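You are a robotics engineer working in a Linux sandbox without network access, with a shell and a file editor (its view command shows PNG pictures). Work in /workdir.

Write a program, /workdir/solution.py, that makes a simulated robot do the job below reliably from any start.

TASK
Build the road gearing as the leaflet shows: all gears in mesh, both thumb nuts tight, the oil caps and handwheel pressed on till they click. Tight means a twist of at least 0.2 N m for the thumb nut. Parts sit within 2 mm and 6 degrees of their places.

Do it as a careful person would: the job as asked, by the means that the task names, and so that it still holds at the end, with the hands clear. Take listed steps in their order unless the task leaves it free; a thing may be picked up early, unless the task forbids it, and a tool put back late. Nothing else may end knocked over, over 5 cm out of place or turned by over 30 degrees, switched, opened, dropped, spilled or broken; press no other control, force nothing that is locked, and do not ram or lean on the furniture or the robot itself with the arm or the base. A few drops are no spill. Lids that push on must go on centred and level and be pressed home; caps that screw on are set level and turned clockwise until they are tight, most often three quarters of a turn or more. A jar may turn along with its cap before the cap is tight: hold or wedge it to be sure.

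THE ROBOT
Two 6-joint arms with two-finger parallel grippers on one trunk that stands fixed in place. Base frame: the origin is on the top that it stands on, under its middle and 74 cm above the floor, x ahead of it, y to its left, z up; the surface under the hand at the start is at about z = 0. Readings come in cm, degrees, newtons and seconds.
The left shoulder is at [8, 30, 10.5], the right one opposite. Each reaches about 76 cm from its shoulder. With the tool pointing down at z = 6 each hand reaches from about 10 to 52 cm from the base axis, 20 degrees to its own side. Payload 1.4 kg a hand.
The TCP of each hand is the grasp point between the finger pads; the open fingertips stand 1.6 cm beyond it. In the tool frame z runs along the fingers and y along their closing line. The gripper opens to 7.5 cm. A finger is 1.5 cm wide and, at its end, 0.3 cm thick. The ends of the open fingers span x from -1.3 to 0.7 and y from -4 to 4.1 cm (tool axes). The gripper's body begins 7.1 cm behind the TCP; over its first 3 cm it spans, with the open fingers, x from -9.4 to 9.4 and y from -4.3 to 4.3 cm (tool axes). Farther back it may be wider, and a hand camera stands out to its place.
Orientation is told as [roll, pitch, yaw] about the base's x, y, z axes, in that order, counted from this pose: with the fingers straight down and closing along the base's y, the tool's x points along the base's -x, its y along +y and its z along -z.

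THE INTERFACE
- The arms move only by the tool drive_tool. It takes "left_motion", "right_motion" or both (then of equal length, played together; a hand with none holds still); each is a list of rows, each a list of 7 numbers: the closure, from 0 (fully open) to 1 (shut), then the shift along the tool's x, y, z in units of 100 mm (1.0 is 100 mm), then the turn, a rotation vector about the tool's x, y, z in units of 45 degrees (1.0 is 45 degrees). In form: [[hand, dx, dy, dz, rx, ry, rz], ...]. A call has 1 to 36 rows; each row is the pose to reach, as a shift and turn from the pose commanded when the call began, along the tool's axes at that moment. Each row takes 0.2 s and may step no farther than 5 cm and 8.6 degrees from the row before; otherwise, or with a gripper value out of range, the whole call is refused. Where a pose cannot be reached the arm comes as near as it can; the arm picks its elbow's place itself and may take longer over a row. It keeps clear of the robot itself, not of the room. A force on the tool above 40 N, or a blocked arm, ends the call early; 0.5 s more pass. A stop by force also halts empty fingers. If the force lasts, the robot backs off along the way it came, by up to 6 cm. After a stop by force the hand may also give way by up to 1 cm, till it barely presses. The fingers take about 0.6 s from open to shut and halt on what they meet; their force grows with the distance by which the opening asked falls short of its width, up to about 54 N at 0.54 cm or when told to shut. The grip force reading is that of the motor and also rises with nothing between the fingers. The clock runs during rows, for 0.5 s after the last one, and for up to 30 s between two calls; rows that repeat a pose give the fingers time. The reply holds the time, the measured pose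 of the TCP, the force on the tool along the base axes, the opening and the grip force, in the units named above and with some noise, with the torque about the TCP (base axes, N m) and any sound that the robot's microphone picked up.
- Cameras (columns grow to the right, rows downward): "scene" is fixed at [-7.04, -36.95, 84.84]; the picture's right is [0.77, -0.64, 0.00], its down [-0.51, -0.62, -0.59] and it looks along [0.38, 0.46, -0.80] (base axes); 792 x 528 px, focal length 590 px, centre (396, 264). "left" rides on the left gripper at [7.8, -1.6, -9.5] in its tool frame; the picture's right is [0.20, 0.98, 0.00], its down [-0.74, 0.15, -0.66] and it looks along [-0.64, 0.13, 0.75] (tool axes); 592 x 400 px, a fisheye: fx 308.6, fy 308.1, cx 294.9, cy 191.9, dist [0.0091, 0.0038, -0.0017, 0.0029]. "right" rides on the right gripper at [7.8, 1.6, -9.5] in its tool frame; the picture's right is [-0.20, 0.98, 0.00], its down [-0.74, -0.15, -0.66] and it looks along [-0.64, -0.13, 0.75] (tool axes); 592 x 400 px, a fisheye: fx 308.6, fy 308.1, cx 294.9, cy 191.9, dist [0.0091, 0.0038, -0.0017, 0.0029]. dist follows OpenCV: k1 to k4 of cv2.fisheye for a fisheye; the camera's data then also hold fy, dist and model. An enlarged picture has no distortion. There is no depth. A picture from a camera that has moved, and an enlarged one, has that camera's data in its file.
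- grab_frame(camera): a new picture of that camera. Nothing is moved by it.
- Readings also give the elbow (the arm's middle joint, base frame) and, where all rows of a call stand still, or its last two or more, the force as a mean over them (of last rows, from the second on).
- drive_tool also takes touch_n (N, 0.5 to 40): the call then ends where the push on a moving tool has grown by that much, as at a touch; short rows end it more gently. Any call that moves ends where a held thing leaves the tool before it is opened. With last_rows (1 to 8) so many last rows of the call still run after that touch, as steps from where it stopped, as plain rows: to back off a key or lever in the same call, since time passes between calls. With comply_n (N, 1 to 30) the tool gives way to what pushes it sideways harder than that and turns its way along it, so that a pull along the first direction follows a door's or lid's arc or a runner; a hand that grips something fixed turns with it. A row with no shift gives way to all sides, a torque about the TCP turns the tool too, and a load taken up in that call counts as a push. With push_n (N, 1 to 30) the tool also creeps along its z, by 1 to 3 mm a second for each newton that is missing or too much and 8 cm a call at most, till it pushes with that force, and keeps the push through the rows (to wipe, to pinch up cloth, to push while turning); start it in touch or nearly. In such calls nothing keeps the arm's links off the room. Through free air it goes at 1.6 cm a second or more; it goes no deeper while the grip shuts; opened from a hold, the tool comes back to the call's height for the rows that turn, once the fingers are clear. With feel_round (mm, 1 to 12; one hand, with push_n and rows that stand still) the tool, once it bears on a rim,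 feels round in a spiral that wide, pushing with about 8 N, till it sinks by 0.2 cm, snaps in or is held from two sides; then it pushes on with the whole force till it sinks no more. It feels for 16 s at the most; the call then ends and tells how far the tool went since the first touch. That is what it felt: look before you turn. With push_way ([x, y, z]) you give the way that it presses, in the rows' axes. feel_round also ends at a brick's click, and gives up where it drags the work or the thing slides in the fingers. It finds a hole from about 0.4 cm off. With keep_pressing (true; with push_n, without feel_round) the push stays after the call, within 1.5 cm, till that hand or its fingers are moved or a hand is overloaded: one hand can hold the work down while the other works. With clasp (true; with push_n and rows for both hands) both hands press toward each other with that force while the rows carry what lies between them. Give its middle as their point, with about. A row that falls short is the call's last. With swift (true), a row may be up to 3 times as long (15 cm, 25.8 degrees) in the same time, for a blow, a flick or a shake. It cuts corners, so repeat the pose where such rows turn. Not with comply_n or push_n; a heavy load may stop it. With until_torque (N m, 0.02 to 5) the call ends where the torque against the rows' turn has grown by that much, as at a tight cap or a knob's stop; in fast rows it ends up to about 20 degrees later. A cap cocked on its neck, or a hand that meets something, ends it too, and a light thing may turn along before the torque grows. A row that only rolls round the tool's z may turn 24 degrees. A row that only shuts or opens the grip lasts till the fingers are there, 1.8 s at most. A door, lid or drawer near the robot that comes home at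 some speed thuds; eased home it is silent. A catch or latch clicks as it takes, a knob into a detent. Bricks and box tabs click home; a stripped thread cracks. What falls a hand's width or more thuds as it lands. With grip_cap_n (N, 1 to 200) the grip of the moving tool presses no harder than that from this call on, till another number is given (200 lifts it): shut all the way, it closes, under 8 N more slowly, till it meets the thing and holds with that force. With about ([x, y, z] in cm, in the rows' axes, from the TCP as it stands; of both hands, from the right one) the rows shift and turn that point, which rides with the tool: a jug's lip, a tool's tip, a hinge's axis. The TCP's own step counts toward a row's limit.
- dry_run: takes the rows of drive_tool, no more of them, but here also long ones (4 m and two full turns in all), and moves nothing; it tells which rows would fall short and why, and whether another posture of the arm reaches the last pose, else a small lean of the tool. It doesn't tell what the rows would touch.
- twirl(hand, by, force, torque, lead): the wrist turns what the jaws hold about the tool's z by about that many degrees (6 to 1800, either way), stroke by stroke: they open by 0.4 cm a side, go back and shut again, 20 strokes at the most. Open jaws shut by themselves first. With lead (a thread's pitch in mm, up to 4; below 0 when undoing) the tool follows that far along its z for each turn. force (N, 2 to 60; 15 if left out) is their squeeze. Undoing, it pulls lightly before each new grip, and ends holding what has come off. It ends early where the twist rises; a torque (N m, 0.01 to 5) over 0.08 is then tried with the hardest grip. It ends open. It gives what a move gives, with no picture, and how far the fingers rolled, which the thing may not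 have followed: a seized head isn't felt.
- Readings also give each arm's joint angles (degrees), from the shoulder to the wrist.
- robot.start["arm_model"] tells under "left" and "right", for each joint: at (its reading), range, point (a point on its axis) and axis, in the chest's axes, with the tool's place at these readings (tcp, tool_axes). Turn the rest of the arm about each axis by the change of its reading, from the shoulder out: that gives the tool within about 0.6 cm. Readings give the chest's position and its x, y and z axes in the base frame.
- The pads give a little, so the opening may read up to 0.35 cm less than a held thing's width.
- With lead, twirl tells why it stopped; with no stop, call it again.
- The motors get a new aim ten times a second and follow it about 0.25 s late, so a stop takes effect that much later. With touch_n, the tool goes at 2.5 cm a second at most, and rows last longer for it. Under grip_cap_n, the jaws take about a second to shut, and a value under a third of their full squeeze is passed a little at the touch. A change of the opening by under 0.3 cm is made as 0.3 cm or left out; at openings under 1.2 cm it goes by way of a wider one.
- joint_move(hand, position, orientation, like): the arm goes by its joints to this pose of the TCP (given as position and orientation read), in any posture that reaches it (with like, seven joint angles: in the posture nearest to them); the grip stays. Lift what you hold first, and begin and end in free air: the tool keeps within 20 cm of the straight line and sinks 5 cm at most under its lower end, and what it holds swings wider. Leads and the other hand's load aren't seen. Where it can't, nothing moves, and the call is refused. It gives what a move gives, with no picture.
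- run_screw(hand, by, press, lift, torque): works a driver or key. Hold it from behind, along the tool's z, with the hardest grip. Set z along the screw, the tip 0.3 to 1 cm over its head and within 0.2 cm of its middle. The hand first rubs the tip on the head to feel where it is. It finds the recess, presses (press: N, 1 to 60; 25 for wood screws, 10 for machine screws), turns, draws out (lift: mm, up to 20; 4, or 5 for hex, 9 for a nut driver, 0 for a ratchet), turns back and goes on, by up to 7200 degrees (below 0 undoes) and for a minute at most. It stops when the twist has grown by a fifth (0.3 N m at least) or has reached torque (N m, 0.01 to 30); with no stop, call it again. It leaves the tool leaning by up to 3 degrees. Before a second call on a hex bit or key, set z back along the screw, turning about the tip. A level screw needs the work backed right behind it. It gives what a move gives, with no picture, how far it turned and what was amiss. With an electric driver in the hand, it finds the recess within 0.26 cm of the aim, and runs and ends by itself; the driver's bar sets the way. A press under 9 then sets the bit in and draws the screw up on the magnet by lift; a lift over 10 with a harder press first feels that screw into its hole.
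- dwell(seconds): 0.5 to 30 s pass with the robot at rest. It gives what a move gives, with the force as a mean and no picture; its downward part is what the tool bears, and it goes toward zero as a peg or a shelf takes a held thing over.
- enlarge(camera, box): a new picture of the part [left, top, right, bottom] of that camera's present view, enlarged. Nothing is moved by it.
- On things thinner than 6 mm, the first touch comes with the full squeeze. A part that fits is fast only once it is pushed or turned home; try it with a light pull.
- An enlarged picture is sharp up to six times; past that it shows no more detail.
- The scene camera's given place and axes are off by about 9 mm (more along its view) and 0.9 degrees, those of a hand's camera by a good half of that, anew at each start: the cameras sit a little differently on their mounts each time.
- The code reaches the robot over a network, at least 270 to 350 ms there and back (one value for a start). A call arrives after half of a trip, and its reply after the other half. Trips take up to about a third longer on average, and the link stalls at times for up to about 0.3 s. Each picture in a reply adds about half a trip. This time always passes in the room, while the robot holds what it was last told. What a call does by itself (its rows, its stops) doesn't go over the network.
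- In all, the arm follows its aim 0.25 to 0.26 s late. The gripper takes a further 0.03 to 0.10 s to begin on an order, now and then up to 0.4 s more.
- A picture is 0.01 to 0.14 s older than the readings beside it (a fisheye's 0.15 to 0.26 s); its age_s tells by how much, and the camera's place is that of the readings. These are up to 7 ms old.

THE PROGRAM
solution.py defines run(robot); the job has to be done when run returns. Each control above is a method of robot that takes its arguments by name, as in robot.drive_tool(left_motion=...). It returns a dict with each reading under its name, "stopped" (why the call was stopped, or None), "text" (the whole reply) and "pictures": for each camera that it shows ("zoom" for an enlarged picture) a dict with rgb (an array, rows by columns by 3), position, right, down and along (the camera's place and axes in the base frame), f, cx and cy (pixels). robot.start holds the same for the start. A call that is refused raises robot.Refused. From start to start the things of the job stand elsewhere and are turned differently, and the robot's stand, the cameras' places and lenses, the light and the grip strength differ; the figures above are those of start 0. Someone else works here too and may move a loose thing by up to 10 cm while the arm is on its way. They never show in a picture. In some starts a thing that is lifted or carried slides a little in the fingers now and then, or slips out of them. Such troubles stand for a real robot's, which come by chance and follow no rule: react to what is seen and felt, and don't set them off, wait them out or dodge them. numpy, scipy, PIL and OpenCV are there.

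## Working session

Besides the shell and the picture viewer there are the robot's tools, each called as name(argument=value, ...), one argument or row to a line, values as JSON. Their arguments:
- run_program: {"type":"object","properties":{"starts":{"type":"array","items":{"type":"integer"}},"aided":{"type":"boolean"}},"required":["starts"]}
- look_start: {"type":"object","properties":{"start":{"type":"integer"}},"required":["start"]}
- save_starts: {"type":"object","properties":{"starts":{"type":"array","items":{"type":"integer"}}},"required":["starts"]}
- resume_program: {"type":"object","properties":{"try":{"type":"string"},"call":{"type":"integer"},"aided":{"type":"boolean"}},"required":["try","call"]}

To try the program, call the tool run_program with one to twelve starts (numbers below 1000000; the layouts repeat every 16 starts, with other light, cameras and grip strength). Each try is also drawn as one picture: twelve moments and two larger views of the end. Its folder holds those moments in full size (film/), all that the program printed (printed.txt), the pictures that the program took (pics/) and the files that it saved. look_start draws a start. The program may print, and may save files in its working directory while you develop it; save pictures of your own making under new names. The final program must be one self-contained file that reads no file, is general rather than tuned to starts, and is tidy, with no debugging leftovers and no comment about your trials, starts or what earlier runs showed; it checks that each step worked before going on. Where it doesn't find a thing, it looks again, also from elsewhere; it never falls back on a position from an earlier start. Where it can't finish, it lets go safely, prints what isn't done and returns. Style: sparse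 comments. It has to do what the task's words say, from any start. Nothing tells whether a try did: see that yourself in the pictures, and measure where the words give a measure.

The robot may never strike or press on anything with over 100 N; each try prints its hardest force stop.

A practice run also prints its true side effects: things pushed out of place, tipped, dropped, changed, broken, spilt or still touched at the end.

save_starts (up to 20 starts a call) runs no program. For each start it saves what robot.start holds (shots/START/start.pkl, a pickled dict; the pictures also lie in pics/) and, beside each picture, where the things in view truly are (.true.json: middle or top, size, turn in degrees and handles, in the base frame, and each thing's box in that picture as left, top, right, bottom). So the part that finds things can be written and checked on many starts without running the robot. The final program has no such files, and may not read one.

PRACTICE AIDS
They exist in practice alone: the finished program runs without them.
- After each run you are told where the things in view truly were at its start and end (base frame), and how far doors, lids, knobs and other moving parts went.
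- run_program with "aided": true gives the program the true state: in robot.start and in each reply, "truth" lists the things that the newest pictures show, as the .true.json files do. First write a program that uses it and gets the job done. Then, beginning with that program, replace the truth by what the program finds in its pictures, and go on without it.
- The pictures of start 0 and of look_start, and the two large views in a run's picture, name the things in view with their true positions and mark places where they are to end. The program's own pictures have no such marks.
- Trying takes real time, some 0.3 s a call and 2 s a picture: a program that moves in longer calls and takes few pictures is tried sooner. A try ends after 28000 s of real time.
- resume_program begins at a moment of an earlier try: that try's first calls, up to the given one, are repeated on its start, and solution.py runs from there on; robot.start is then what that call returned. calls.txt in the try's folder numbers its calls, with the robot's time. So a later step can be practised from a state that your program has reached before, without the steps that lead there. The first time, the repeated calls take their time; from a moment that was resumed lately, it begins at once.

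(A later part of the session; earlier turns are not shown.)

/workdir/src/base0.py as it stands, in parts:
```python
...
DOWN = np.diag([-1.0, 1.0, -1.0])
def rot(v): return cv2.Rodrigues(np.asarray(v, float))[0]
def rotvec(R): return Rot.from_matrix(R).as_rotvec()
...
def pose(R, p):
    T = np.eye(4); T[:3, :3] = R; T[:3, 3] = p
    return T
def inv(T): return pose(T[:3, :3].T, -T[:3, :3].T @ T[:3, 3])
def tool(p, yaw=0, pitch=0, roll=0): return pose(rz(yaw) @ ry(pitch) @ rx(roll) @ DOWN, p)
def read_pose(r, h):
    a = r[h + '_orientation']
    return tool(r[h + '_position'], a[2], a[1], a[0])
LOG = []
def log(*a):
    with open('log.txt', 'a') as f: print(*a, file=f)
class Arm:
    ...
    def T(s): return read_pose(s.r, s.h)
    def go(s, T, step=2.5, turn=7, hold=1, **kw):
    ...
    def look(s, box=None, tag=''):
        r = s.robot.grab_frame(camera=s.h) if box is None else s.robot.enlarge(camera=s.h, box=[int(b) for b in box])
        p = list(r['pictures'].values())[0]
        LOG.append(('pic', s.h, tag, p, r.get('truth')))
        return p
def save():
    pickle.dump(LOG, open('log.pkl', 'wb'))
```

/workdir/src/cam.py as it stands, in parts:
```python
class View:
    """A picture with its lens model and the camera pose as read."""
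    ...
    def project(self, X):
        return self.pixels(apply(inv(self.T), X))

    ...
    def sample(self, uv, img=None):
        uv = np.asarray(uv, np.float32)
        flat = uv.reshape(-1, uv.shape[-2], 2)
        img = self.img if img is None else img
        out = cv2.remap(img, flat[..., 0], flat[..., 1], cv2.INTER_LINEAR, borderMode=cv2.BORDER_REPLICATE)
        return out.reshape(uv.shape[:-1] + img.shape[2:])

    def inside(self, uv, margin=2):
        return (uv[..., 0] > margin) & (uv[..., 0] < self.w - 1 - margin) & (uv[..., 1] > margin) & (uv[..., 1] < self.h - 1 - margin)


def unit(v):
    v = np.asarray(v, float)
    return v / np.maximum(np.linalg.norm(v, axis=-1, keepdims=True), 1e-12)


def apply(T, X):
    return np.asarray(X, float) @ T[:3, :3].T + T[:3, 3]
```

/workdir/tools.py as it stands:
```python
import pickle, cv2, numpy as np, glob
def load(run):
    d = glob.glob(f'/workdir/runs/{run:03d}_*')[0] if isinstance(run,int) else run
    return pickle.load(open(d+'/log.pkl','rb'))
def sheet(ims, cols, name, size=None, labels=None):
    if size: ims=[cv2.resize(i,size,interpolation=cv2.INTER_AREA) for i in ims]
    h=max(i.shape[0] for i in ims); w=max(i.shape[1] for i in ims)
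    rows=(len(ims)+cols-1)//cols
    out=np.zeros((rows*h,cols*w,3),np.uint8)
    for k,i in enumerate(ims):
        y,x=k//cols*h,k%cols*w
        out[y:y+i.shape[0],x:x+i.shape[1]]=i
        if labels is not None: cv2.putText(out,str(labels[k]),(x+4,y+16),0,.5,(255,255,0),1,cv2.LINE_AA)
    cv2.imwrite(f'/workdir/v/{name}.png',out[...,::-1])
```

View /workdir/v/a.png

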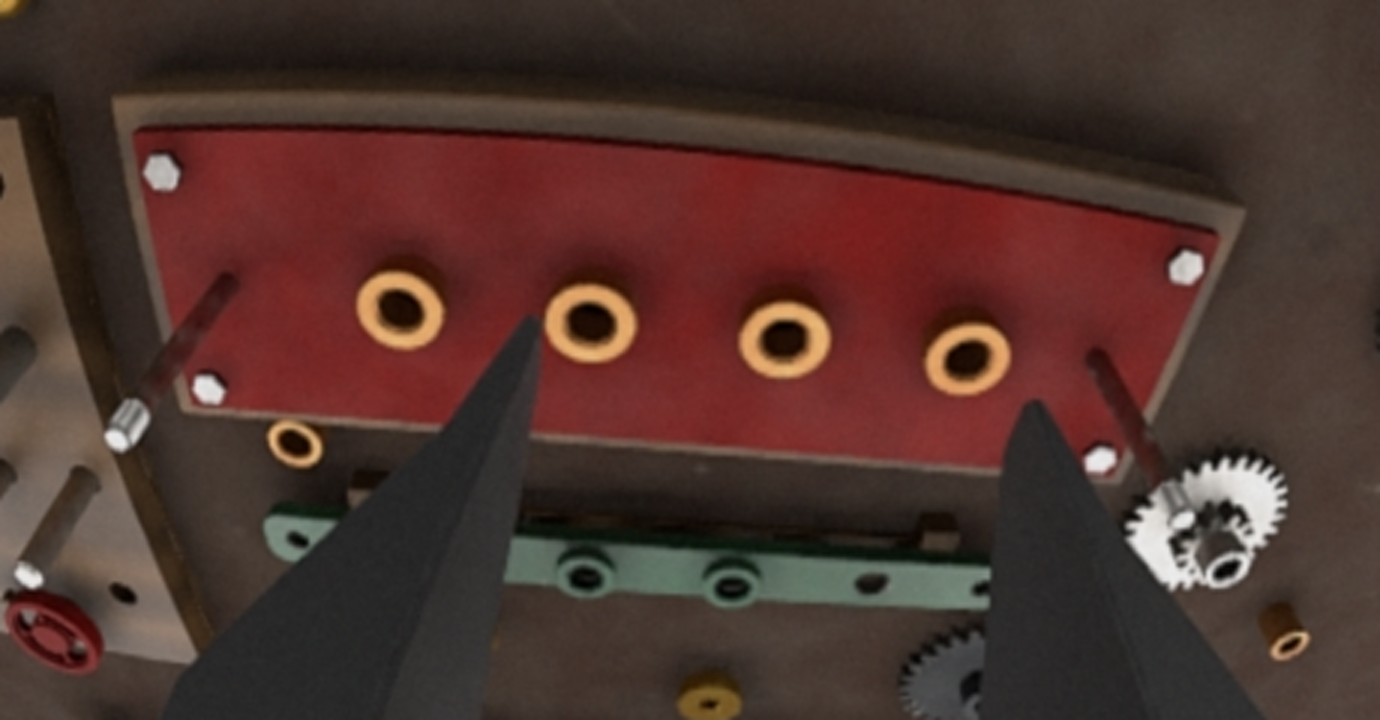

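```bash
cd /workdir; cat > src/kin0.py <<'EOF'
UPPER, FORE, BEND, WRIST = 26.4, 25.224, np.radians(13.76), 7.4
TCP = np.array([4.4, 0.0, 16.63])
LO = np.radians([-148, -88, 2, -88, -88, -118]); HI = np.radians([148, 118, 175, 88, 88, 118])
def base_of(h): return np.array([6.0, 30.0 if h == 'left' else -30.0, 10.5])
def q_of(r, h):
    j = np.radians(r[h + '_joint angles']); s = 1 if h == 'left' else -1
    return np.array([-s * j[0], j[1], j[3], j[4], s * (j[5] - np.pi / 2), s * j[6]])
def chain(q, h):
    R = rot([0, 0, q[0]]); n = R[:, 1]
    p0 = base_of(h); p1 = p0 + 2 * R[:, 0]
    up = lambda a: R @ np.array([np.sin(a), 0, np.cos(a)])
    p2 = p1 + UPPER * up(q[1]); p3 = p2 + FORE * up(q[1] + q[2] - BEND)
    a = q[1] + q[2] + q[3]
    p4 = p3 + WRIST * up(a)
    R4 = R @ rot([0, a - np.pi, 0]); R5 = R4 @ rot([q[4], 0, 0])
    Rt = R5 @ rot([0, 0, q[5]]) @ DOWN
    return pose(Rt, p4 + Rt @ TCP), np.array([p0, p1, p2, p3, p4, p4]), np.array([[0, 0, 1], n, n, n, R4[:, 0], R5[:, 2]])
def fk(q, h): return chain(q, h)[0]
def ik(T, h):
    W = T[:3, 3] - T[:3, :3] @ TCP - base_of(h)
    q0 = np.arctan2(W[1], W[0]); R = rot([0, 0, q0]).T @ T[:3, :3] @ DOWN
    z = R[:, 2]
    b = np.arctan2(z[0], z[2]); q4 = -np.arcsin(np.clip(z[1], -1, 1))
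    M = (rot([0, b, 0]) @ rot([q4, 0, 0])).T @ R
    q5 = np.arctan2(M[1, 0], M[0, 0])
    r, zz = np.hypot(W[0], W[1]) - 2 + WRIST * np.sin(b), W[2] + WRIST * np.cos(b)
    c = (r * r + zz * zz - UPPER ** 2 - FORE ** 2) / (2 * UPPER * FORE)
    if abs(c) > 1: return None
    e = np.arccos(c)
    q1 = np.arctan2(r, zz) - np.arctan2(FORE * np.sin(e), UPPER + FORE * np.cos(e))
    return np.array([q0, q1, e + BEND, b + np.pi - q1 - e - BEND, q4, q5])
def reach(T, h, m=4):
    q = ik(T, h)
    return q is not None and np.all(q > LO + np.radians(m)) and np.all(q < HI - np.radians(m))
EOF
cat > dev0.py <<'EOF'
for _f in ('base0','cam','kin0'): exec(open(f'/workdir/src/{_f}.py').read())
from tools import *
np.set_printoptions(precision=2, suppress=True, linewidth=160)
EOF
python3 - <<'EOF'
from dev0 import *
for e in load(6):
    if e[0]=='move':
        h,r=e[1],e[3]; q=q_of(r,h); T=read_pose(r,h); F=fk(q,h)
        qc=ik(e[2],h)
        print(h, F[:3,3]-T[:3,3], np.degrees(rotvec(F[:3,:3]@T[:3,:3].T)), 'ik',np.degrees(ik(T,h)-q), 'lag', np.degrees(q-qc), T[:3,3]-e[2][:3,3])
for z in (2,6,10,14,18):
    for pitch in (0,-15):
        rs=[r for r in np.arange(3,70,.5) if reach(tool([6+r,30,z],0,pitch),'left',1)]
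        print(z,pitch,rs[0],rs[-1])
EOF
```

```text
left [ 0.02  0.01 -0.03] [-0.  0. -0.] ik [-0.01 -0.04 -0.01  0.05  0.    0.01] lag [ -0.3    6.38   3.98 -10.56  -0.2    0.5 ] [ 4.25 -0.25 -4.85]
right [-0.04  0.   -0.02] [0.02 0.02 0.  ] ik [-0.03  0.08 -0.13  0.04 -0.03  0.03] lag [-0.01  0.31  0.07 -0.48  0.2  -0.09] [ 0.2   0.17 -0.14]
right [ 0.01 -0.   -0.  ] [ 0.05 -0.07 -0.  ] ik [ 0.02  0.05 -0.06  0.09 -0.02 -0.02] lag [ 0.13 -0.37  0.24  0.23  0.1  -0.43] [-0.25  0.04  0.12]
right [ 0.   -0.04 -0.  ] [ 0.01 -0.01 -0.08] ik [ 0.09  0.02 -0.03  0.02 -0.01 -0.01] lag [ 0.27 -0.16  0.21 -0.34 -0.38 -0.49] [ 0.01  0.07 -0.03]
right [-0.02  0.02 -0.04] [-0.05 -0.06  0.  ] ik [-0.12 -0.05 -0.05  0.08  0.07  0.12] lag [-0.37 -0.26  0.38  0.08 -0.    0.37] [ 0.05 -0.28 -0.01]
right [ 0.01 -0.02 -0.01] [-0.05 -0.04  0.  ] ik [-0.01  0.   -0.02  0.    0.06  0.01] lag [ 0.23  0.05 -0.14  0.19 -0.    0.17] [-0.07  0.03  0.06]
right [-0.03 -0.01 -0.04] [0.   0.1  0.05] ik [ 0.01 -0.03 -0.04 -0.04 -0.03 -0.06] lag [ 0.33 -0.45  0.53 -0.15 -0.38 -0.39] [-0.16  0.14  0.08]
right [-0.01  0.01 -0.01] [0.03 0.02 0.  ] ik [ 0.    0.02 -0.07  0.05 -0.03 -0.  ] lag [-0.52 -2.56  4.22 -2.45  0.1   0.42] [ 0.02 -0.49  0.11]
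right [-0.    0.01 -0.01] [0.03 0.03 0.  ] ik [ 0.01 -0.01 -0.01  0.01 -0.04 -0.01] lag [ 1.74  6.   -0.68 -5.92 -0.   -0.64] [ 2.42  2.74 -2.9 ]
left [0.04 0.01 0.03] [ 0.02 -0.11  0.  ] ik [-0.    0.04  0.04  0.03 -0.01  0.  ] lag [-0.73 10.15 -1.06 -9.39 -0.2   1.03] [ 3.97 -0.22 -4.64]
left [ 0.01  0.01 -0.03] [ 0.   -0.01  0.  ] ik [-0.01 -0.01 -0.06  0.08 -0.01  0.01] lag [ 3.32  8.56 -0.23 -8.53 -0.2  -2.62] [ 4.01 -0.08 -4.66]
left [ 0.02  0.02 -0.01] [0.07 0.   0.1 ] ik [-0.02 -0.05  0.05 -0.04 -0.07 -0.08] lag [ 3.04  9.4  -0.23 -8.77 -0.1  -3.44] [ 3.98 -0.13 -4.76]
right [-0.01 -0.01 -0.01] [-0.08  0.04  0.04] ik [-0.01 -0.06  0.08 -0.12  0.01 -0.05] lag [ 0.86  6.23  0.31 -7.04 -0.14 -0.05] [ 2.27  2.61 -2.79]
2 0 3.0 46.0
2 -15 3.0 53.0
6 0 3.0 44.0
6 -15 3.0 51.5
10 0 4.0 40.5
10 -15 4.0 49.5
14 0 9.5 35.5
14 -15 6.5 46.5Traceback (most recent call last):
  File "<stdin>", line 10, in <module>
IndexError: list index out of range
```

```bash
cd /workdir
cat >> src/kin0.py <<'EOF'
def jgo(A, T, hold=1, step=3.0, turn=7.5):
    q0, q1 = ik(A.cmd, A.h), ik(T, A.h)
    n = 1
    while True:
        P = [fk(q0 + (q1 - q0) * i / n, A.h) for i in range(n + 1)]
        if all(np.linalg.norm(a[:3, 3] - b[:3, 3]) < step and np.degrees(np.linalg.norm(rotvec(a[:3, :3].T @ b[:3, :3]))) < turn for a, b in zip(P, P[1:])): break
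        n += 1
    P = P[1:] + [P[-1]] * hold
    while P:
        rows = []
        for X in P[:20]:
            D = inv(A.cmd) @ X
            rows.append([float(x) for x in [A.grip, *(D[:3, 3] / 10), *(np.degrees(rotvec(D[:3, :3])) / 45)]])
        A.r = A.robot.drive_tool(**{A.h + '_motion': rows})
        A.cmd = P[:20][-1]; P = P[20:]
        LOG.append(('move', A.h, A.cmd.copy(), {k: v for k, v in A.r.items() if k != 'pictures'}))
        if A.r['stopped']: log('stopped', A.r['stopped'])
def lowest(T0, T1, h):
    q0, q1 = ik(T0, h), ik(T1, h)
    pts = np.array([[0, 0, 1.6], [0, 4, 1.6], [0, -4, 1.6], [9.5, 0, -9.5], [-9, 4, -7], [-9, -4, -7]])
    P = np.concatenate([apply(fk(q0 + (q1 - q0) * s, h), pts) for s in np.linspace(0, 1, 12)])
    return P[:, 2].min(), P[:, 0].max()
EOF
cat > exp/e3.py <<'EOF'
def run(robot):
    L, R = Arm(robot, 'left'), Arm(robot, 'right')
    LOG.append(('start', {k: v for k, v in robot.start.items()}))
    y0 = [t for t in robot.start['truth'] if t['name'] == 'pillar']
    y0 = max(t['centre'][1] for t in y0) + 21.9
    rng = np.random.default_rng(1)
    park = {'left': tool([26, 42, 16], 30, -10), 'right': tool([26, -42, 16], -30, -10)}
    for A in (L, R):
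        A.go(tool([32, 30 if A is L else -30, 14], 0, -5)); jgo(A, park[A.h])
    for A in (L, R):
        Tc = np.linalg.inv(read_pose(robot.start, A.h)) @ View(robot.start['pictures'][A.h]).read
        n = 0
        while n < 30:
            T = tool([rng.uniform(12, 34), y0 + rng.uniform(-22, 22), rng.uniform(13.5, 20)], rng.uniform(-180, 180), rng.uniform(-35, 35), rng.uniform(-5, 5))
            if not reach(T, A.h): continue
            lo, far = lowest(A.cmd, T, A.h)
            if lo < 11.5 or far > 48: continue
            v = View(robot.start['pictures'][A.h]); v.T = T @ Tc
            uv = v.project([[25.5, y0 + d, 3] for d in (-10, -5, 0, 5, 10)])
            if (v.inside(uv, 25) & (uv[:, 1] < 220)).sum() < 4: continue
            jgo(A, T); n += 1
            A.look(tag='full')
            if n % 5 == 0:
                c = np.clip(uv[2], 100, [492, 300])
                A.look([c[0] - 100, c[1] - 100, c[0] + 100, c[1] + 100], 'zoom')
        jgo(A, park[A.h])
    save()
EOF
cat src/base0.py src/cam.py src/kin0.py exp/e3.py > solution.py
```

```text
(no output)
```

run_program(
  starts=[0,4,5,7],
  aided=true,
)

```text
start 0: the program ran to its end; ended at 267 s after 145 calls; force stops 0; side effects: none; picture: runs/007_start0/film.png
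truly, at the start (base frame, cm): stub axle middle [34.5, -11.8, 3.7], turned -90.0 degrees; stub axle middle [34.5, -16.0, 3.7], turned -90.0 degrees; stub axle middle [34.5, -20.2, 3.7], turned -90.0 degrees; pinion shaft middle [55.7, -19.8, 4.1], turned 64.0 degrees; short spacer middle [32.8, -2.9, 0.5], turned 36.0 degrees; tall spacer middle [40.0, 39.3, 1.0], turned -167.0 degrees; double gear middle [22.1, 37.8, 1.6], turned 169.0 degrees; double gear middle [33.8, 31.3, 1.6], turned -95.0 degrees; final drive gear middle [44.0, 24.8, 1.1], turned -85.0 degrees; bearing bridge middle [36.5, 9.4, 1.9], turned -90.0 degrees; pillar middle [28.5, -12.5, 4.6], turned -90.0 degrees; pillar middle [28.5, -19.5, 4.6], turned -90.0 degrees; thumb nut middle [45.6, 12.7, 0.7], turned 88.0 degrees; thumb nut middle [42.0, 2.5, 0.7], turned -104.0 degrees; oil cap middle [16.7, -10.7, 0.9], turned -137.0 degrees; oil cap middle [12.7, -21.2, 0.9], turned 28.0 degrees
truly, at the end (base frame, cm): stub axle middle [34.5, -11.8, 3.7], turned -90.0 degrees; stub axle middle [34.5, -16.0, 3.7], turned -90.0 degrees; stub axle middle [34.5, -20.2, 3.7], turned -90.0 degrees; pinion shaft middle [55.7, -19.8, 4.1], turned 64.0 degrees; short spacer middle [32.8, -2.9, 0.5], turned 36.0 degrees; tall spacer middle [40.0, 39.3, 1.0], turned -167.0 degrees; double gear middle [22.1, 37.8, 1.6], turned 169.0 degrees; double gear middle [33.8, 31.3, 1.6], turned -95.0 degrees; final drive gear middle [44.0, 24.8, 1.1], turned -85.0 degrees; bearing bridge middle [36.5, 9.4, 1.9], turned -90.0 degrees; pillar middle [28.5, -12.5, 4.6], turned -90.0 degrees; pillar middle [28.5, -19.5, 4.6], turned -90.0 degrees; thumb nut middle [45.6, 12.7, 0.7], turned 88.0 degrees; thumb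 nut middle [42.0, 2.5, 0.7], turned -104.0 degrees; oil cap middle [16.7, -10.7, 0.9], turned -137.0 degrees; handwheel middle [42.7, -16.3, 2.9], turned -86.0 degrees

start 4: the program ran to its end; ended at 259 s after 144 calls; force stops 0; side effects: none; picture: runs/007_start4/film.png
truly, at the start (base frame, cm): stub axle middle [34.5, -21.8, 3.7], turned -90.0 degrees; stub axle middle [34.5, -26.0, 3.7], turned -90.0 degrees; stub axle middle [34.5, -30.2, 3.7], turned -90.0 degrees; pinion shaft middle [48.5, -37.0, 4.1], turned 177.0 degrees; short spacer middle [42.1, 11.5, 0.5], turned 158.0 degrees; tall spacer middle [23.6, -18.5, 1.0], turned -4.0 degrees; double gear middle [11.8, 16.5, 1.6], turned 51.0 degrees; double gear middle [33.7, 22.7, 1.6], turned 109.0 degrees; final drive gear middle [44.4, 19.5, 1.1], turned -100.0 degrees; bearing bridge middle [36.5, -0.6, 1.9], turned -90.0 degrees; pillar middle [28.5, -22.5, 4.6], turned -90.0 degrees; pillar middle [28.5, -29.5, 4.6], turned -90.0 degrees; thumb nut middle [13.2, -1.5, 0.7], turned -68.0 degrees; thumb nut middle [15.1, -22.1, 0.7], turned -16.0 degrees; oil cap middle [34.0, -17.1, 0.9], turned 3.0 degrees; oil cap middle [13.3, -29.6, 0.9], turned -10.0 degrees
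truly, at the end (base frame, cm): stub axle middle [34.5, -21.8, 3.7], turned -90.0 degrees; stub axle middle [34.5, -26.0, 3.7], turned -90.0 degrees; stub axle middle [34.5, -30.2, 3.7], turned -90.0 degrees; pinion shaft middle [48.5, -37.0, 4.1], turned 177.0 degrees; short spacer middle [42.1, 11.5, 0.5], turned 158.0 degrees; tall spacer middle [23.6, -18.5, 1.0], turned -4.0 degrees; double gear middle [11.8, 16.5, 1.6], turned 51.0 degrees; double gear middle [33.7, 22.7, 1.6], turned 109.0 degrees; final drive gear middle [44.4, 19.5, 1.1], turned -100.0 degrees; bearing bridge middle [36.5, -0.6, 1.9], turned -90.0 degrees; pillar middle [28.5, -22.5, 4.6], turned -90.0 degrees; pillar middle [28.5, -29.5, 4.6], turned -90.0 degrees; thumb nut middle [13.2, -1.5, 0.7], turned -68.0 degrees; thumb nut middle [15.1, -22.1, 0.7], turned -16.0 degrees; oil cap middle [34.0, -17.1, 0.9], turned 3.0 degrees; oil cap middle [13.3, -29.6, 0.9], turned -10.0 degrees

start 5: the program ran to its end; ended at 254 s after 143 calls; force stops 0; side effects: none; picture: runs/007_start5/film.png
truly, at the start (base frame, cm): stub axle middle [34.5, -16.8, 3.7], turned -90.0 degrees; stub axle middle [34.5, -21.0, 3.7], turned -90.0 degrees; stub axle middle [34.5, -25.2, 3.7], turned -90.0 degrees; pinion shaft middle [22.7, -32.9, 4.1], turned 169.0 degrees; short spacer middle [44.9, -8.4, 0.5], turned 18.0 degrees; tall spacer middle [21.9, 25.6, 1.0], turned 52.0 degrees; double gear middle [30.5, 29.3, 1.6], turned 104.0 degrees; double gear middle [43.9, 14.5, 1.6], turned -77.0 degrees; final drive gear middle [46.3, 31.9, 1.1], turned 24.0 degrees; bearing bridge middle [36.5, 4.4, 1.9], turned -90.0 degrees; pillar middle [28.5, -17.5, 4.6], turned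 -90.0 degrees; pillar middle [28.5, -24.5, 4.6], turned -90.0 degrees; thumb nut middle [43.4, -39.2, 0.7], turned 67.0 degrees; thumb nut middle [5.3, -10.5, 0.7], turned 90.0 degrees; oil cap middle [18.4, 11.1, 0.9], turned -3.0 degrees; oil cap middle [15.8, -13.0, 0.9], turned 92.0 degrees
truly, at the end (base frame, cm): stub axle middle [34.5, -16.8, 3.7], turned -90.0 degrees; stub axle middle [34.5, -21.0, 3.7], turned -90.0 degrees; stub axle middle [34.5, -25.2, 3.7], turned -90.0 degrees; pinion shaft middle [22.7, -32.9, 4.1], turned 169.0 degrees; short spacer middle [44.9, -8.4, 0.5], turned 18.0 degrees; tall spacer middle [21.9, 25.6, 1.0], turned 52.0 degrees; double gear middle [30.5, 29.3, 1.6], turned 104.0 degrees; double gear middle [43.9, 14.5, 1.6], turned -77.0 degrees; final drive gear middle [46.3, 31.9, 1.1], turned 24.0 degrees; bearing bridge middle [36.5, 4.4, 1.9], turned -90.0 degrees; pillar middle [28.5, -17.5, 4.6], turned -90.0 degrees; pillar middle [28.5, -24.5, 4.6], turned -90.0 degrees; thumb nut middle [43.4, -39.2, 0.7], turned 67.0 degrees; thumb nut middle [5.3, -10.5, 0.7], turned 90.0 degrees; oil cap middle [18.4, 11.1, 0.9], turned -3.0 degrees; oil cap middle [15.8, -13.0, 0.9], turned 92.0 degrees

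start 7: the program ran to its end; ended at 271 s after 145 calls; force stops 0; side effects: none; picture: runs/007_start7/film.png
truly, at the start (base frame, cm): stub axle middle [34.5, -11.8, 3.7], turned -90.0 degrees; stub axle middle [34.5, -16.0, 3.7], turned -90.0 degrees; stub axle middle [34.5, -20.2, 3.7], turned -90.0 degrees; pinion shaft middle [20.7, -29.1, 4.1], turned 114.0 degrees; short spacer middle [45.1, -1.6, 0.5], turned -45.0 degrees; tall spacer middle [27.4, 28.4, 1.0], turned 154.0 degrees; double gear middle [20.5, 40.9, 1.6], turned -89.0 degrees; double gear middle [31.3, 38.7, 1.6], turned -123.0 degrees; final drive gear middle [44.9, 30.2, 1.1], turned -80.0 degrees; bearing bridge middle [36.5, 9.4, 1.9], turned -90.0 degrees; pillar middle [28.5, -12.5, 4.6], turned -90.0 degrees; pillar middle [28.5, -19.5, 4.6], turned -90.0 degrees; thumb nut middle [46.1, 13.8, 0.7], turned 121.0 degrees; thumb nut middle [40.5, -0.7, 0.7], turned 80.0 degrees; oil cap middle [43.6, 7.2, 0.9], turned -26.0 degrees; oil cap middle [42.9, 0.0, 0.8], turned -24.0 degrees
truly, at the end (base frame, cm): stub axle middle [34.5, -11.8, 3.7], turned -90.0 degrees; stub axle middle [34.5, -16.0, 3.7], turned -90.0 degrees; stub axle middle [34.5, -20.2, 3.7], turned -90.0 degrees; pinion shaft middle [20.7, -29.1, 4.1], turned 114.0 degrees; short spacer middle [45.1, -1.6, 0.5], turned -45.0 degrees; tall spacer middle [27.4, 28.4, 1.0], turned 154.0 degrees; double gear middle [20.5, 40.9, 1.6], turned -89.0 degrees; double gear middle [31.3, 38.7, 1.6], turned -123.0 degrees; final drive gear middle [44.9, 30.2, 1.1], turned -80.0 degrees; bearing bridge middle [36.5, 9.4, 1.9], turned -90.0 degrees; pillar middle [28.5, -12.5, 4.6], turned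 -90.0 degrees; pillar middle [28.5, -19.5, 4.6], turned -90.0 degrees; thumb nut middle [46.1, 13.8, 0.7], turned 121.0 degrees; thumb nut middle [40.5, -0.7, 0.7], turned 80.0 degrees; oil cap middle [43.6, 7.2, 0.9], turned -26.0 degrees; oil cap middle [42.9, 0.0, 0.8], turned -24.0 degrees
```

```bash
cd /workdir; ls -d runs/*; cat runs/0{07,08,09,10}*/log.txt
```

```text
runs/002_start0
runs/003_start0
runs/004_start0
runs/005_start0
runs/006_start0
runs/007_start0
runs/007_start4
runs/007_start5
runs/007_start7cat: 'runs/007*/log.txt': No such file or directory
cat: 'runs/008*/log.txt': No such file or directory
cat: 'runs/009*/log.txt': No such file or directory
cat: 'runs/010*/log.txt': No such file or directory
```

```bash
cd /workdir; for d in runs/007*; do echo $d; stat -c '%y' $d/pics/000_scene.png $d/log.pkl $d/film.png; done; cat > exp/ba.py <<'EOF'
from dev0 import *
from scipy.optimize import least_squares
from scipy.ndimage import gaussian_filter1d
import sys
def redness(c): return (c[...,0]-c[...,1])/(c.sum(-1)+30)
def trace(v, uv, n, feat, reach, sig=1.0):
    s=np.arange(-reach-3,reach+3.01,.5)
    c=v.sample(uv[:,None]+s[None,:,None]*n[:,None])
    g=gaussian_filter1d(feat(c),sig*2,axis=1,order=1)*-2
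    g=g[:,6:-6]; s=s[6:-6]
    i=np.clip((g*(1-.3*(s/reach)**2)).argmax(1),1,len(s)-2); k=np.arange(len(i))
    a,b,c=g[k,i-1],g[k,i],g[k,i+1]
    d=np.clip(.5*(a-c)/np.minimum(a-2*b+c,-1e-9),-1,1)
    return s[i]+d*.5,b
# geometry: hx, hy, zb, zt, pitch, zbush, rb
G=dict(hx=4.5,hy=15.0,zb=2.0,zt=2.3,p=5.1,zr=3.1,rb=1.15)
def plate_pts(G,cam,desc=None):
    if desc is None:
        desc=[]
        for side in range(4):
            for t in np.linspace(-.95,.95,60 if side<2 else 24): desc.append((0,side,t))
        for b in range(4):
            for a in np.linspace(0,2*np.pi,32,endpoint=False): desc.append((1,b,a))
        desc=np.array(desc)
    k,i,t=desc.T; i=i.astype(int)
    N=np.array([[1,0,0],[-1,0,0],[0,1,0],[0,-1,0.]])[i]
    X=N*[G['hx'],G['hy'],0]+t[:,None]*np.abs(N[:,[1,0,2]])*[G['hx'],G['hy'],0]
    near=((cam-X)*N).sum(1)>0
    X[:,2]=np.where(near,G['zb'],G['zt'])
    N2=np.stack([np.cos(t),np.sin(t),0*t],1)
    X2=N2*G['rb']+np.stack([0*t,(1.5-i)*G['p'],0*t+G['zr']],1)
    X=np.where(k[:,None]==0,X,X2); N=np.where(k[:,None]==0,N,N2)
    return X,N,desc
def normals(v,X,N):
    uv=v.project(X); t=unit(v.project(X+.01*np.cross([0,0,1],N))-uv)
    n=np.stack([t[:,1],-t[:,0]],1); n*=np.sign(((v.project(X+.01*N)-uv)*n).sum(1))[:,None]
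    return uv,n
def bump(T,d): return pose(rot(d[3:])@T[:3,:3],T[:3,3]+d[:3])
def measure(v,G,reach,rings=True):
    X,N,desc=plate_pts(G,v.T[:3,3]); uv,n=normals(v,X,N)
    o1,s1=trace(v,uv,n,redness,reach); o2,s2=trace(v,uv,n,lambda c:c[...,1]/200,reach)
    pl=desc[:,0]==0
    o=np.where(pl,o1,o2); ok=v.inside(uv,reach+2)&np.where(pl,s1>.025,(s2>.06)&rings)
    # reject finger borders: outside must be warm coloured
    out=v.sample((uv+(o+2.5)[:,None]*n)[None])[0]; ins=v.sample((uv+(o-2.5)[:,None]*n)[None])[0]
    ok&=(out[:,0]>out[:,2]*1.12)&(ins[:,0]>ins[:,2]*1.2)&np.where(pl,redness(ins)>.15,True)
    return desc[ok],(uv+o[:,None]*n)[ok],n[ok]
def locate(v,G,reaches=(30,20,10,5,3,2)):
    z=v.f[0]/308
    for re in reaches:
        desc,p,n=measure(v,G,re*z**.7,re<8); T0=v.T
        X=plate_pts(G,T0[:3,3],desc)[0]
        def res(d):
            v.T=bump(T0,d); return np.r_[((v.project(X)-p)*n).sum(1),d[:3]*.5,d[3:]*10]
        r=least_squares(res,np.zeros(6),loss='cauchy',f_scale=re*.15); e=res(r.x)[:-6]
    return desc,p,n,e
def draw(v,G):
    im=cv2.resize(v.rgb,None,fx=2,fy=2)
    for u in v.project(plate_pts(G,v.T[:3,3])[0]): cv2.circle(im,tuple(int(x) for x in (u*2+.5)),1,(0,255,255),-1)
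    return im
def gather(run,y0):
    out=[]; B=pose(np.eye(3),[25.5,y0,0])
    for e in load(run):
        if e[0]=='move': r=e[3]; cmd=e[2]
        if e[0]=='pic':
            v=View(e[3]); v.h_=e[1]; v.r=r; v.cmd=cmd; v.tag=e[2]; v.B=B
            v.T=inv(B)@v.read if e[2]=='full' else out[-1].T
            v.m=locate(v,G,(30,20,10,5,3,2) if e[2]=='full' else (4,2)); out.append(v)
    return out
if __name__=='__main__':
    V=gather('runs/007_start0',9.4)
    for v in V[:12]+V[36:44]:
        D=v.B@v.T; print(v.h_,v.tag,len(v.m[3]),np.median(np.abs(v.m[3])).round(2),D[:3,3]-v.read[:3,3],np.degrees(rotvec(D[:3,:3]@v.read[:3,:3].T)))
    sheet([draw(v,G) for v in (V[0],V[1],V[38],V[40])],2,'a',(740,500))
EOF
PYTHONPATH=. python3 exp/ba.py
```

```text
runs/007_start0
1970-01-01 00:00:00.000000000 +0000
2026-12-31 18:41:28.027323418 +0000
1970-01-01 00:00:00.000000000 +0000
runs/007_start4
1970-01-01 00:00:00.000000000 +0000
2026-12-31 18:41:30.007323491 +0000
1970-01-01 00:00:00.000000000 +0000
runs/007_start5
1970-01-01 00:00:00.000000000 +0000
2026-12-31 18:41:20.971323160 +0000
1970-01-01 00:00:00.000000000 +0000
runs/007_start7
1970-01-01 00:00:00.000000000 +0000
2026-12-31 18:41:29.555323474 +0000
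1970-01-01 00:00:00.000000000 +0000Traceback (most recent call last):
  File "/workdir/exp/ba.py", line 1, in <module>
    from dev0 import *
  File "/workdir/dev0.py", line 1, in <module>
    for _f in ('base0','cam','kin0'): exec(open(f'/workdir/src/{_f}.py').read())
                                      ~~~~^^^^^^^^^^^^^^^^^^^^^^^^^^^^^^^^^^^^^^
  File "<string>", line 1, in <module>
ModuleNotFoundError: No module named 'cv2'
```

View /workdir/v/a.png

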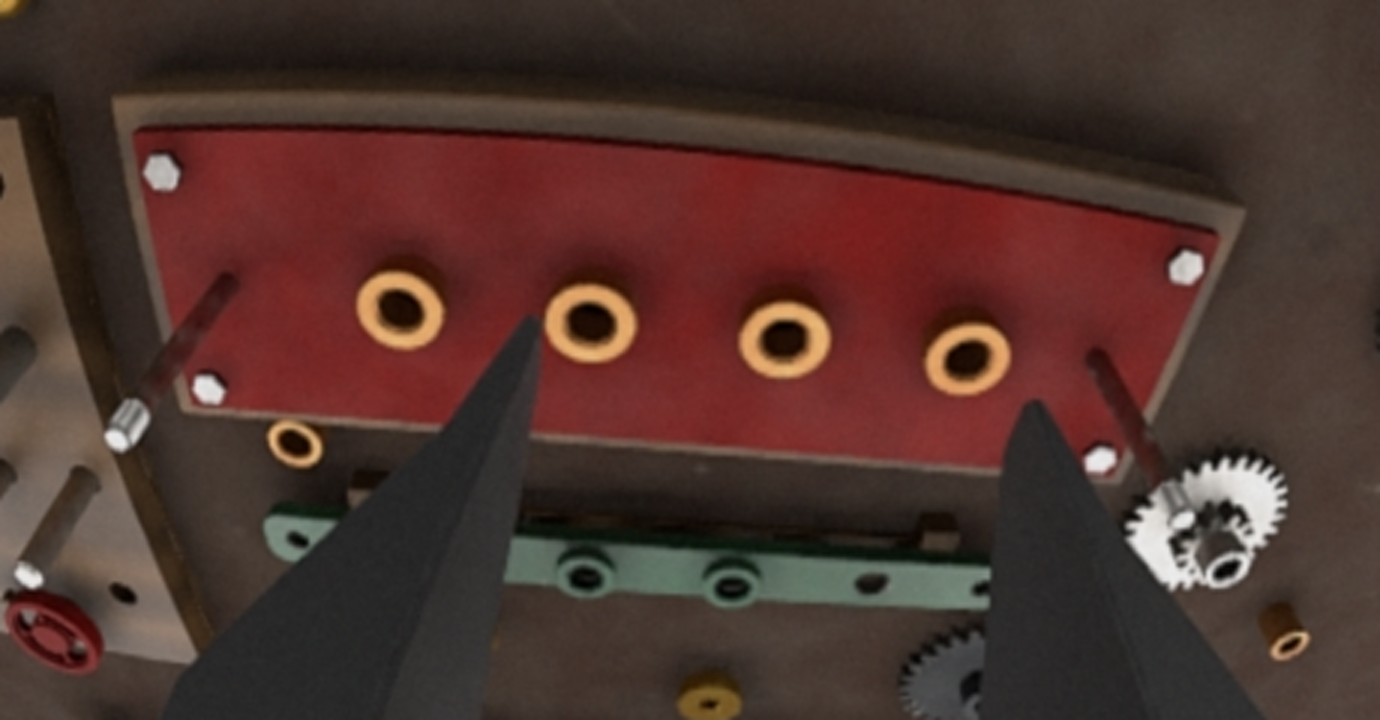

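```bash
cd /workdir; echo $PYTHONPATH; cat > py <<'EOF'
#!/bin/bash
cd /workdir; PYTHONPATH=$PYTHONPATH:/workdir:/workdir/exp OMP_NUM_THREADS=1 OPENBLAS_NUM_THREADS=1 python3 "$@"
EOF
chmod +x py; ./py exp/ba.py
```

```text
left full 243 0.43 [ 0.58 -2.24 -0.04] [ 7.34 -0.34 -3.29]
left full 247 0.33 [0.66 0.39 0.7 ] [ 3.8   3.54 -2.17]
left full 219 0.24 [ 0.04 -0.02 -0.33] [ 2.2   0.67 -2.46]
left full 123 0.1 [ 5.85 -1.26  0.84] [ 2.31 13.61 -2.98]
left full 230 0.24 [0.89 0.39 0.91] [ 2.91  3.69 -2.81]
left zoom 83 0.04 [ 0.64 -0.24 -0.55] [ 2.47  1.47 -3.11]
left full 260 0.44 [ 1.33  0.04 -1.23] [ 3.88  0.45 -2.59]
left full 226 0.32 [0.71 0.79 0.26] [ 3.22  2.72 -2.04]
left full 239 0.28 [ 0.47  0.47 -0.98] [ 2.56 -2.09 -2.62]
left full 250 0.25 [ 0.32 -0.35 -1.56] [ 3.42 -0.67 -2.89]
left full 277 0.61 [ 2.04 -1.27  0.29] [ 7.14  2.72 -0.33]
left zoom 93 0.09 [ 1.53  0.73 -0.18] [ 4.06  0.95 -2.54]
right full 259 0.43 [-0.53 -0.79 -2.58] [ 4.69  0.6  -0.58]
right full 252 0.18 [-0.92  0.71 -1.11] [ 1.12 -3.7  -0.25]
right full 248 0.27 [-0.57 -1.04 -1.67] [ 1.54 -1.29  0.45]
right full 219 0.27 [-0.6  -0.66 -2.72] [ 1.58 -3.44  0.92]
right full 271 0.43 [-0.2   0.03 -2.79] [ 2.21 -3.26  0.89]
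right zoom 90 0.06 [-0.33  1.   -3.07] [ 0.61 -3.92 -0.33]
right full 144 0.19 [-6.3   0.79  1.3 ] [  1.5  -15.34   0.19]
right full 120 0.11 [ 0.07  1.05 -1.62] [ 0.68 -1.78 -0.01]
```

View /workdir/v/a.png

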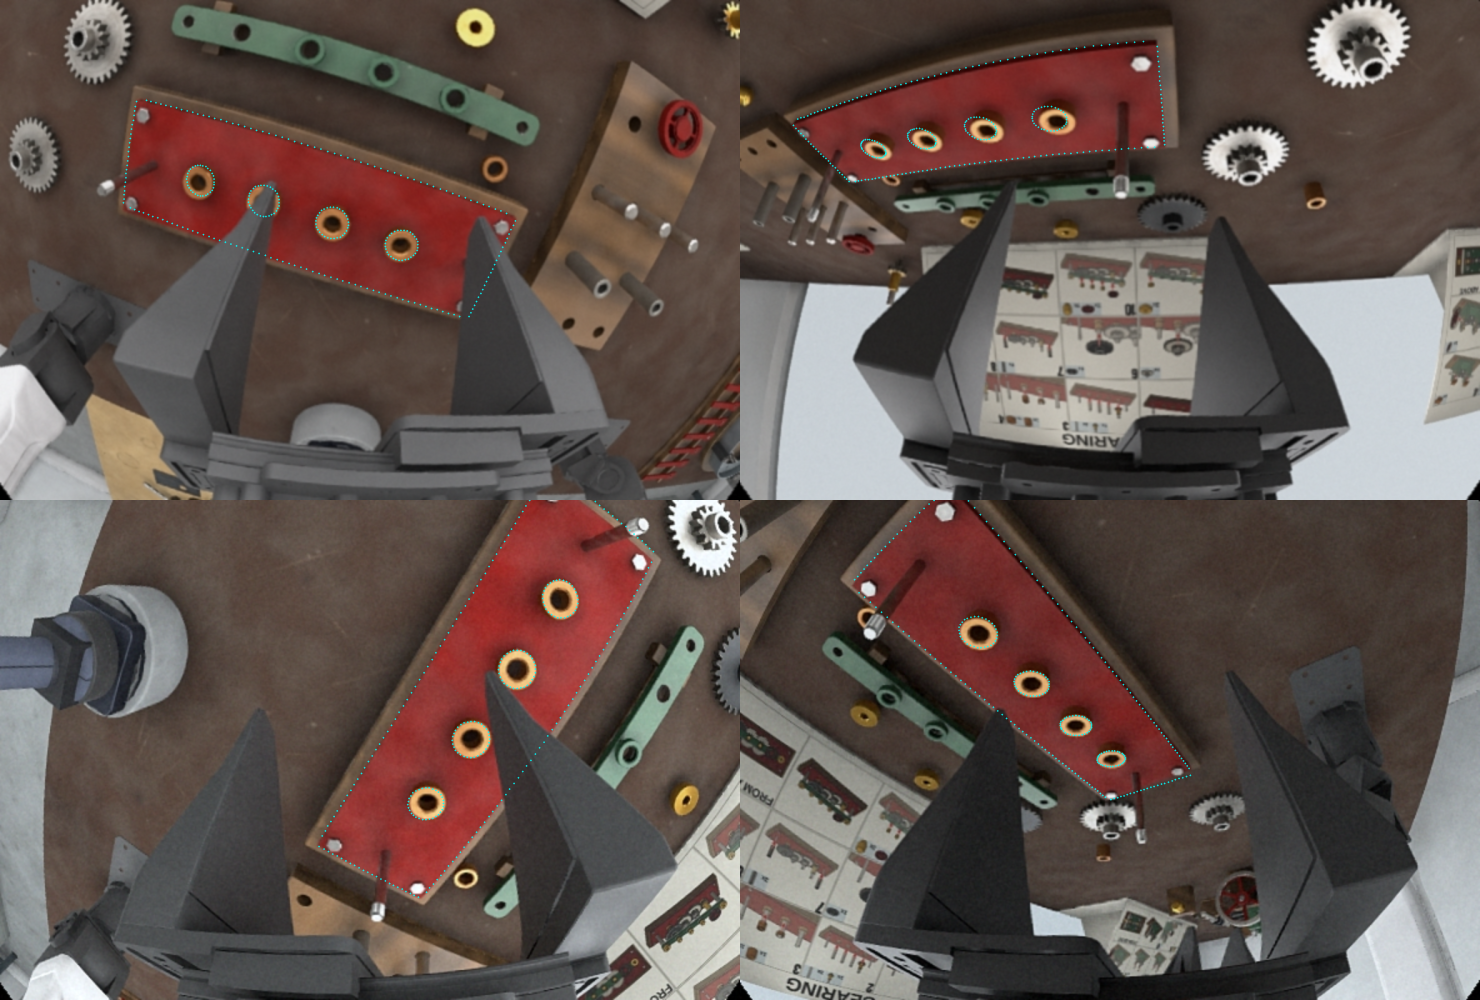

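```bash
cd /workdir; cat > exp/ba2.py <<'EOF'
from ba import *
from scipy.sparse import lil_matrix
V=gather('runs/007_start0',9.4)+gather('runs/007_start4',-.6)
V=[v for v in V if v.tag=='full']
keys=['hx','hy','zb','zr','rb']
def ba(V,reach):
    M=[measure(v,G,reach) for v in V]; T0=[v.T for v in V]
    g0=np.array([G[k] for k in keys])
    for it in range(6):
        H=np.zeros((len(keys),)*2); b=np.zeros(len(keys)); st=[]; E=[]
        for v,(desc,p,n) in zip(V,M):
            T=v.T; cam=T[:3,3]
            def res(d,g):
                v.T=bump(T,d); GG=dict(G); GG.update(zip(keys,g))
                return ((v.project(plate_pts(GG,cam,desc)[0])-p)*n).sum(1)
            e=res(np.zeros(6),g0); E.append(e)
            A=np.stack([(res(d*1e-4,g0)-e)/1e-4 for d in np.eye(6)],1)
            B=np.stack([(res(np.zeros(6),g0+d*1e-4)-e)/1e-4 for d in np.eye(len(keys))],1)
            v.T=T; w=1/(1+(e/(reach*.12))**2)
            Ai=np.linalg.inv(A.T@(A*w[:,None])+np.eye(6)*.01); C=A.T@(B*w[:,None]); a=A.T@(w*e)
            H+=B.T@(B*w[:,None])-C.T@Ai@C; b+=B.T@(w*e)-C.T@Ai@a; st.append((Ai,C,a))
        dg=-np.linalg.solve(H,b); g0=g0+dg
        for v,(Ai,C,a) in zip(V,st): v.T=bump(v.T,-Ai@(a+C@dg))
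    G.update(zip(keys,g0))
    print({k:round(float(x),3) for k,x in G.items()}, np.median(np.abs(np.concatenate(E))))
for rnd in range(3):
    for v in V:
        v.T=inv(v.B)@v.read; v.m=locate(v,G)
    W=[v for v in V if len(v.m[3])>200]
    for re in (6,4,3,2): ba(W,re)
for v in V[:12]+V[30:42]:
    D=v.B@v.T; print(v.h_,v.tag,len(v.m[3]),np.median(np.abs(v.m[3])).round(2),D[:3,3]-v.read[:3,3],np.degrees(rotvec(D[:3,:3]@v.read[:3,:3].T)))
EOF
./py exp/ba2.py
```

```text
{'hx': 4.599, 'hy': 15.36, 'zb': 2.083, 'zt': 2.3, 'p': 5.1, 'zr': 3.482, 'rb': 1.175} 0.20656206089371687
{'hx': 4.604, 'hy': 15.404, 'zb': 2.102, 'zt': 2.3, 'p': 5.1, 'zr': 3.484, 'rb': 1.179} 0.17601234623537765
{'hx': 4.593, 'hy': 15.418, 'zb': 1.97, 'zt': 2.3, 'p': 5.1, 'zr': 3.391, 'rb': 1.182} 0.14802103710070974
{'hx': 4.586, 'hy': 15.424, 'zb': 1.88, 'zt': 2.3, 'p': 5.1, 'zr': 3.33, 'rb': 1.184} 0.13196032026570584
{'hx': 4.597, 'hy': 15.373, 'zb': 2.05, 'zt': 2.3, 'p': 5.1, 'zr': 3.45, 'rb': 1.179} 0.19190072730635557
{'hx': 4.598, 'hy': 15.405, 'zb': 2.032, 'zt': 2.3, 'p': 5.1, 'zr': 3.433, 'rb': 1.18} 0.16828768244591252
{'hx': 4.589, 'hy': 15.418, 'zb': 1.925, 'zt': 2.3, 'p': 5.1, 'zr': 3.361, 'rb': 1.183} 0.14551091713308964
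{'hx': 4.584, 'hy': 15.425, 'zb': 1.87, 'zt': 2.3, 'p': 5.1, 'zr': 3.323, 'rb': 1.184} 0.1316802037324304
{'hx': 4.596, 'hy': 15.373, 'zb': 2.045, 'zt': 2.3, 'p': 5.1, 'zr': 3.447, 'rb': 1.179} 0.1926065468591485
{'hx': 4.598, 'hy': 15.405, 'zb': 2.03, 'zt': 2.3, 'p': 5.1, 'zr': 3.432, 'rb': 1.18} 0.1679986878890094
{'hx': 4.588, 'hy': 15.418, 'zb': 1.925, 'zt': 2.3, 'p': 5.1, 'zr': 3.36, 'rb': 1.183} 0.14554054655546048
{'hx': 4.585, 'hy': 15.425, 'zb': 1.872, 'zt': 2.3, 'p': 5.1, 'zr': 3.324, 'rb': 1.184} 0.13169099137004564
left full 244 0.32 [ 0.18 -2.09  0.77] [ 7.08 -1.67 -3.15]
left full 269 0.56 [ 0.4  -0.24  2.8 ] [ 5.5   6.03 -1.12]
left full 217 0.2 [0.   0.08 0.09] [ 2.31  0.37 -2.5 ]
left full 121 0.1 [ 3.98 -1.24  1.26] [ 2.52  9.29 -2.87]
left full 241 0.47 [1.05 0.27 2.59] [ 3.8   6.   -2.46]
left full 258 0.15 [ 0.69 -0.01 -0.35] [ 3.37  0.75 -3.01]
left full 249 0.43 [-0.9  -0.32  1.51] [5.65 2.29 0.66]
left full 240 0.08 [0.75 0.46 0.21] [ 3.18 -0.41 -2.37]
left full 250 0.07 [ 0.1  -0.35 -0.65] [ 3.14  0.01 -3.08]
left full 267 0.13 [ 0.75  0.49 -0.2 ] [ 4.19 -0.22 -2.36]
left full 274 0.28 [ 1.04 -0.59  1.78] [ 6.43  2.68 -0.45]
left full 248 0.14 [-0.16 -0.18  0.13] [ 1.64  1.21 -2.78]
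right full 242 0.11 [-1.19 -0.03 -1.3 ] [ 1.9  -1.32 -0.17]
right full 253 0.15 [-0.85  0.54 -0.72] [ 1.01 -3.52 -0.23]
right full 247 0.12 [-0.36 -0.72 -1.19] [ 0.87 -0.59  0.13]
right full 219 0.09 [-0.31 -0.51 -1.44] [ 0.59 -1.64  0.33]
right full 261 0.11 [-0.19  0.36 -1.3 ] [ 0.78 -1.26 -0.25]
right full 250 0.15 [-1.13  0.33 -0.94] [ 1.68 -2.28  0.01]
right full 128 0.12 [-0.04  0.3  -1.27] [ 0.77 -1.81 -0.  ]
right full 248 0.16 [-0.55  0.44 -1.05] [ 1.1  -2.76 -0.41]
right full 143 0.11 [ 0.26 -0.4  -1.66] [ 1.72 -1.29  0.39]
right full 279 0.14 [-0.32  0.54 -1.11] [ 1.07 -1.67 -0.32]
right full 240 0.1 [-0.07 -0.35 -1.01] [ 0.7  -0.51 -0.09]
right full 281 0.15 [-0.27  0.46 -1.29] [ 1.04 -1.85 -0.02]
```

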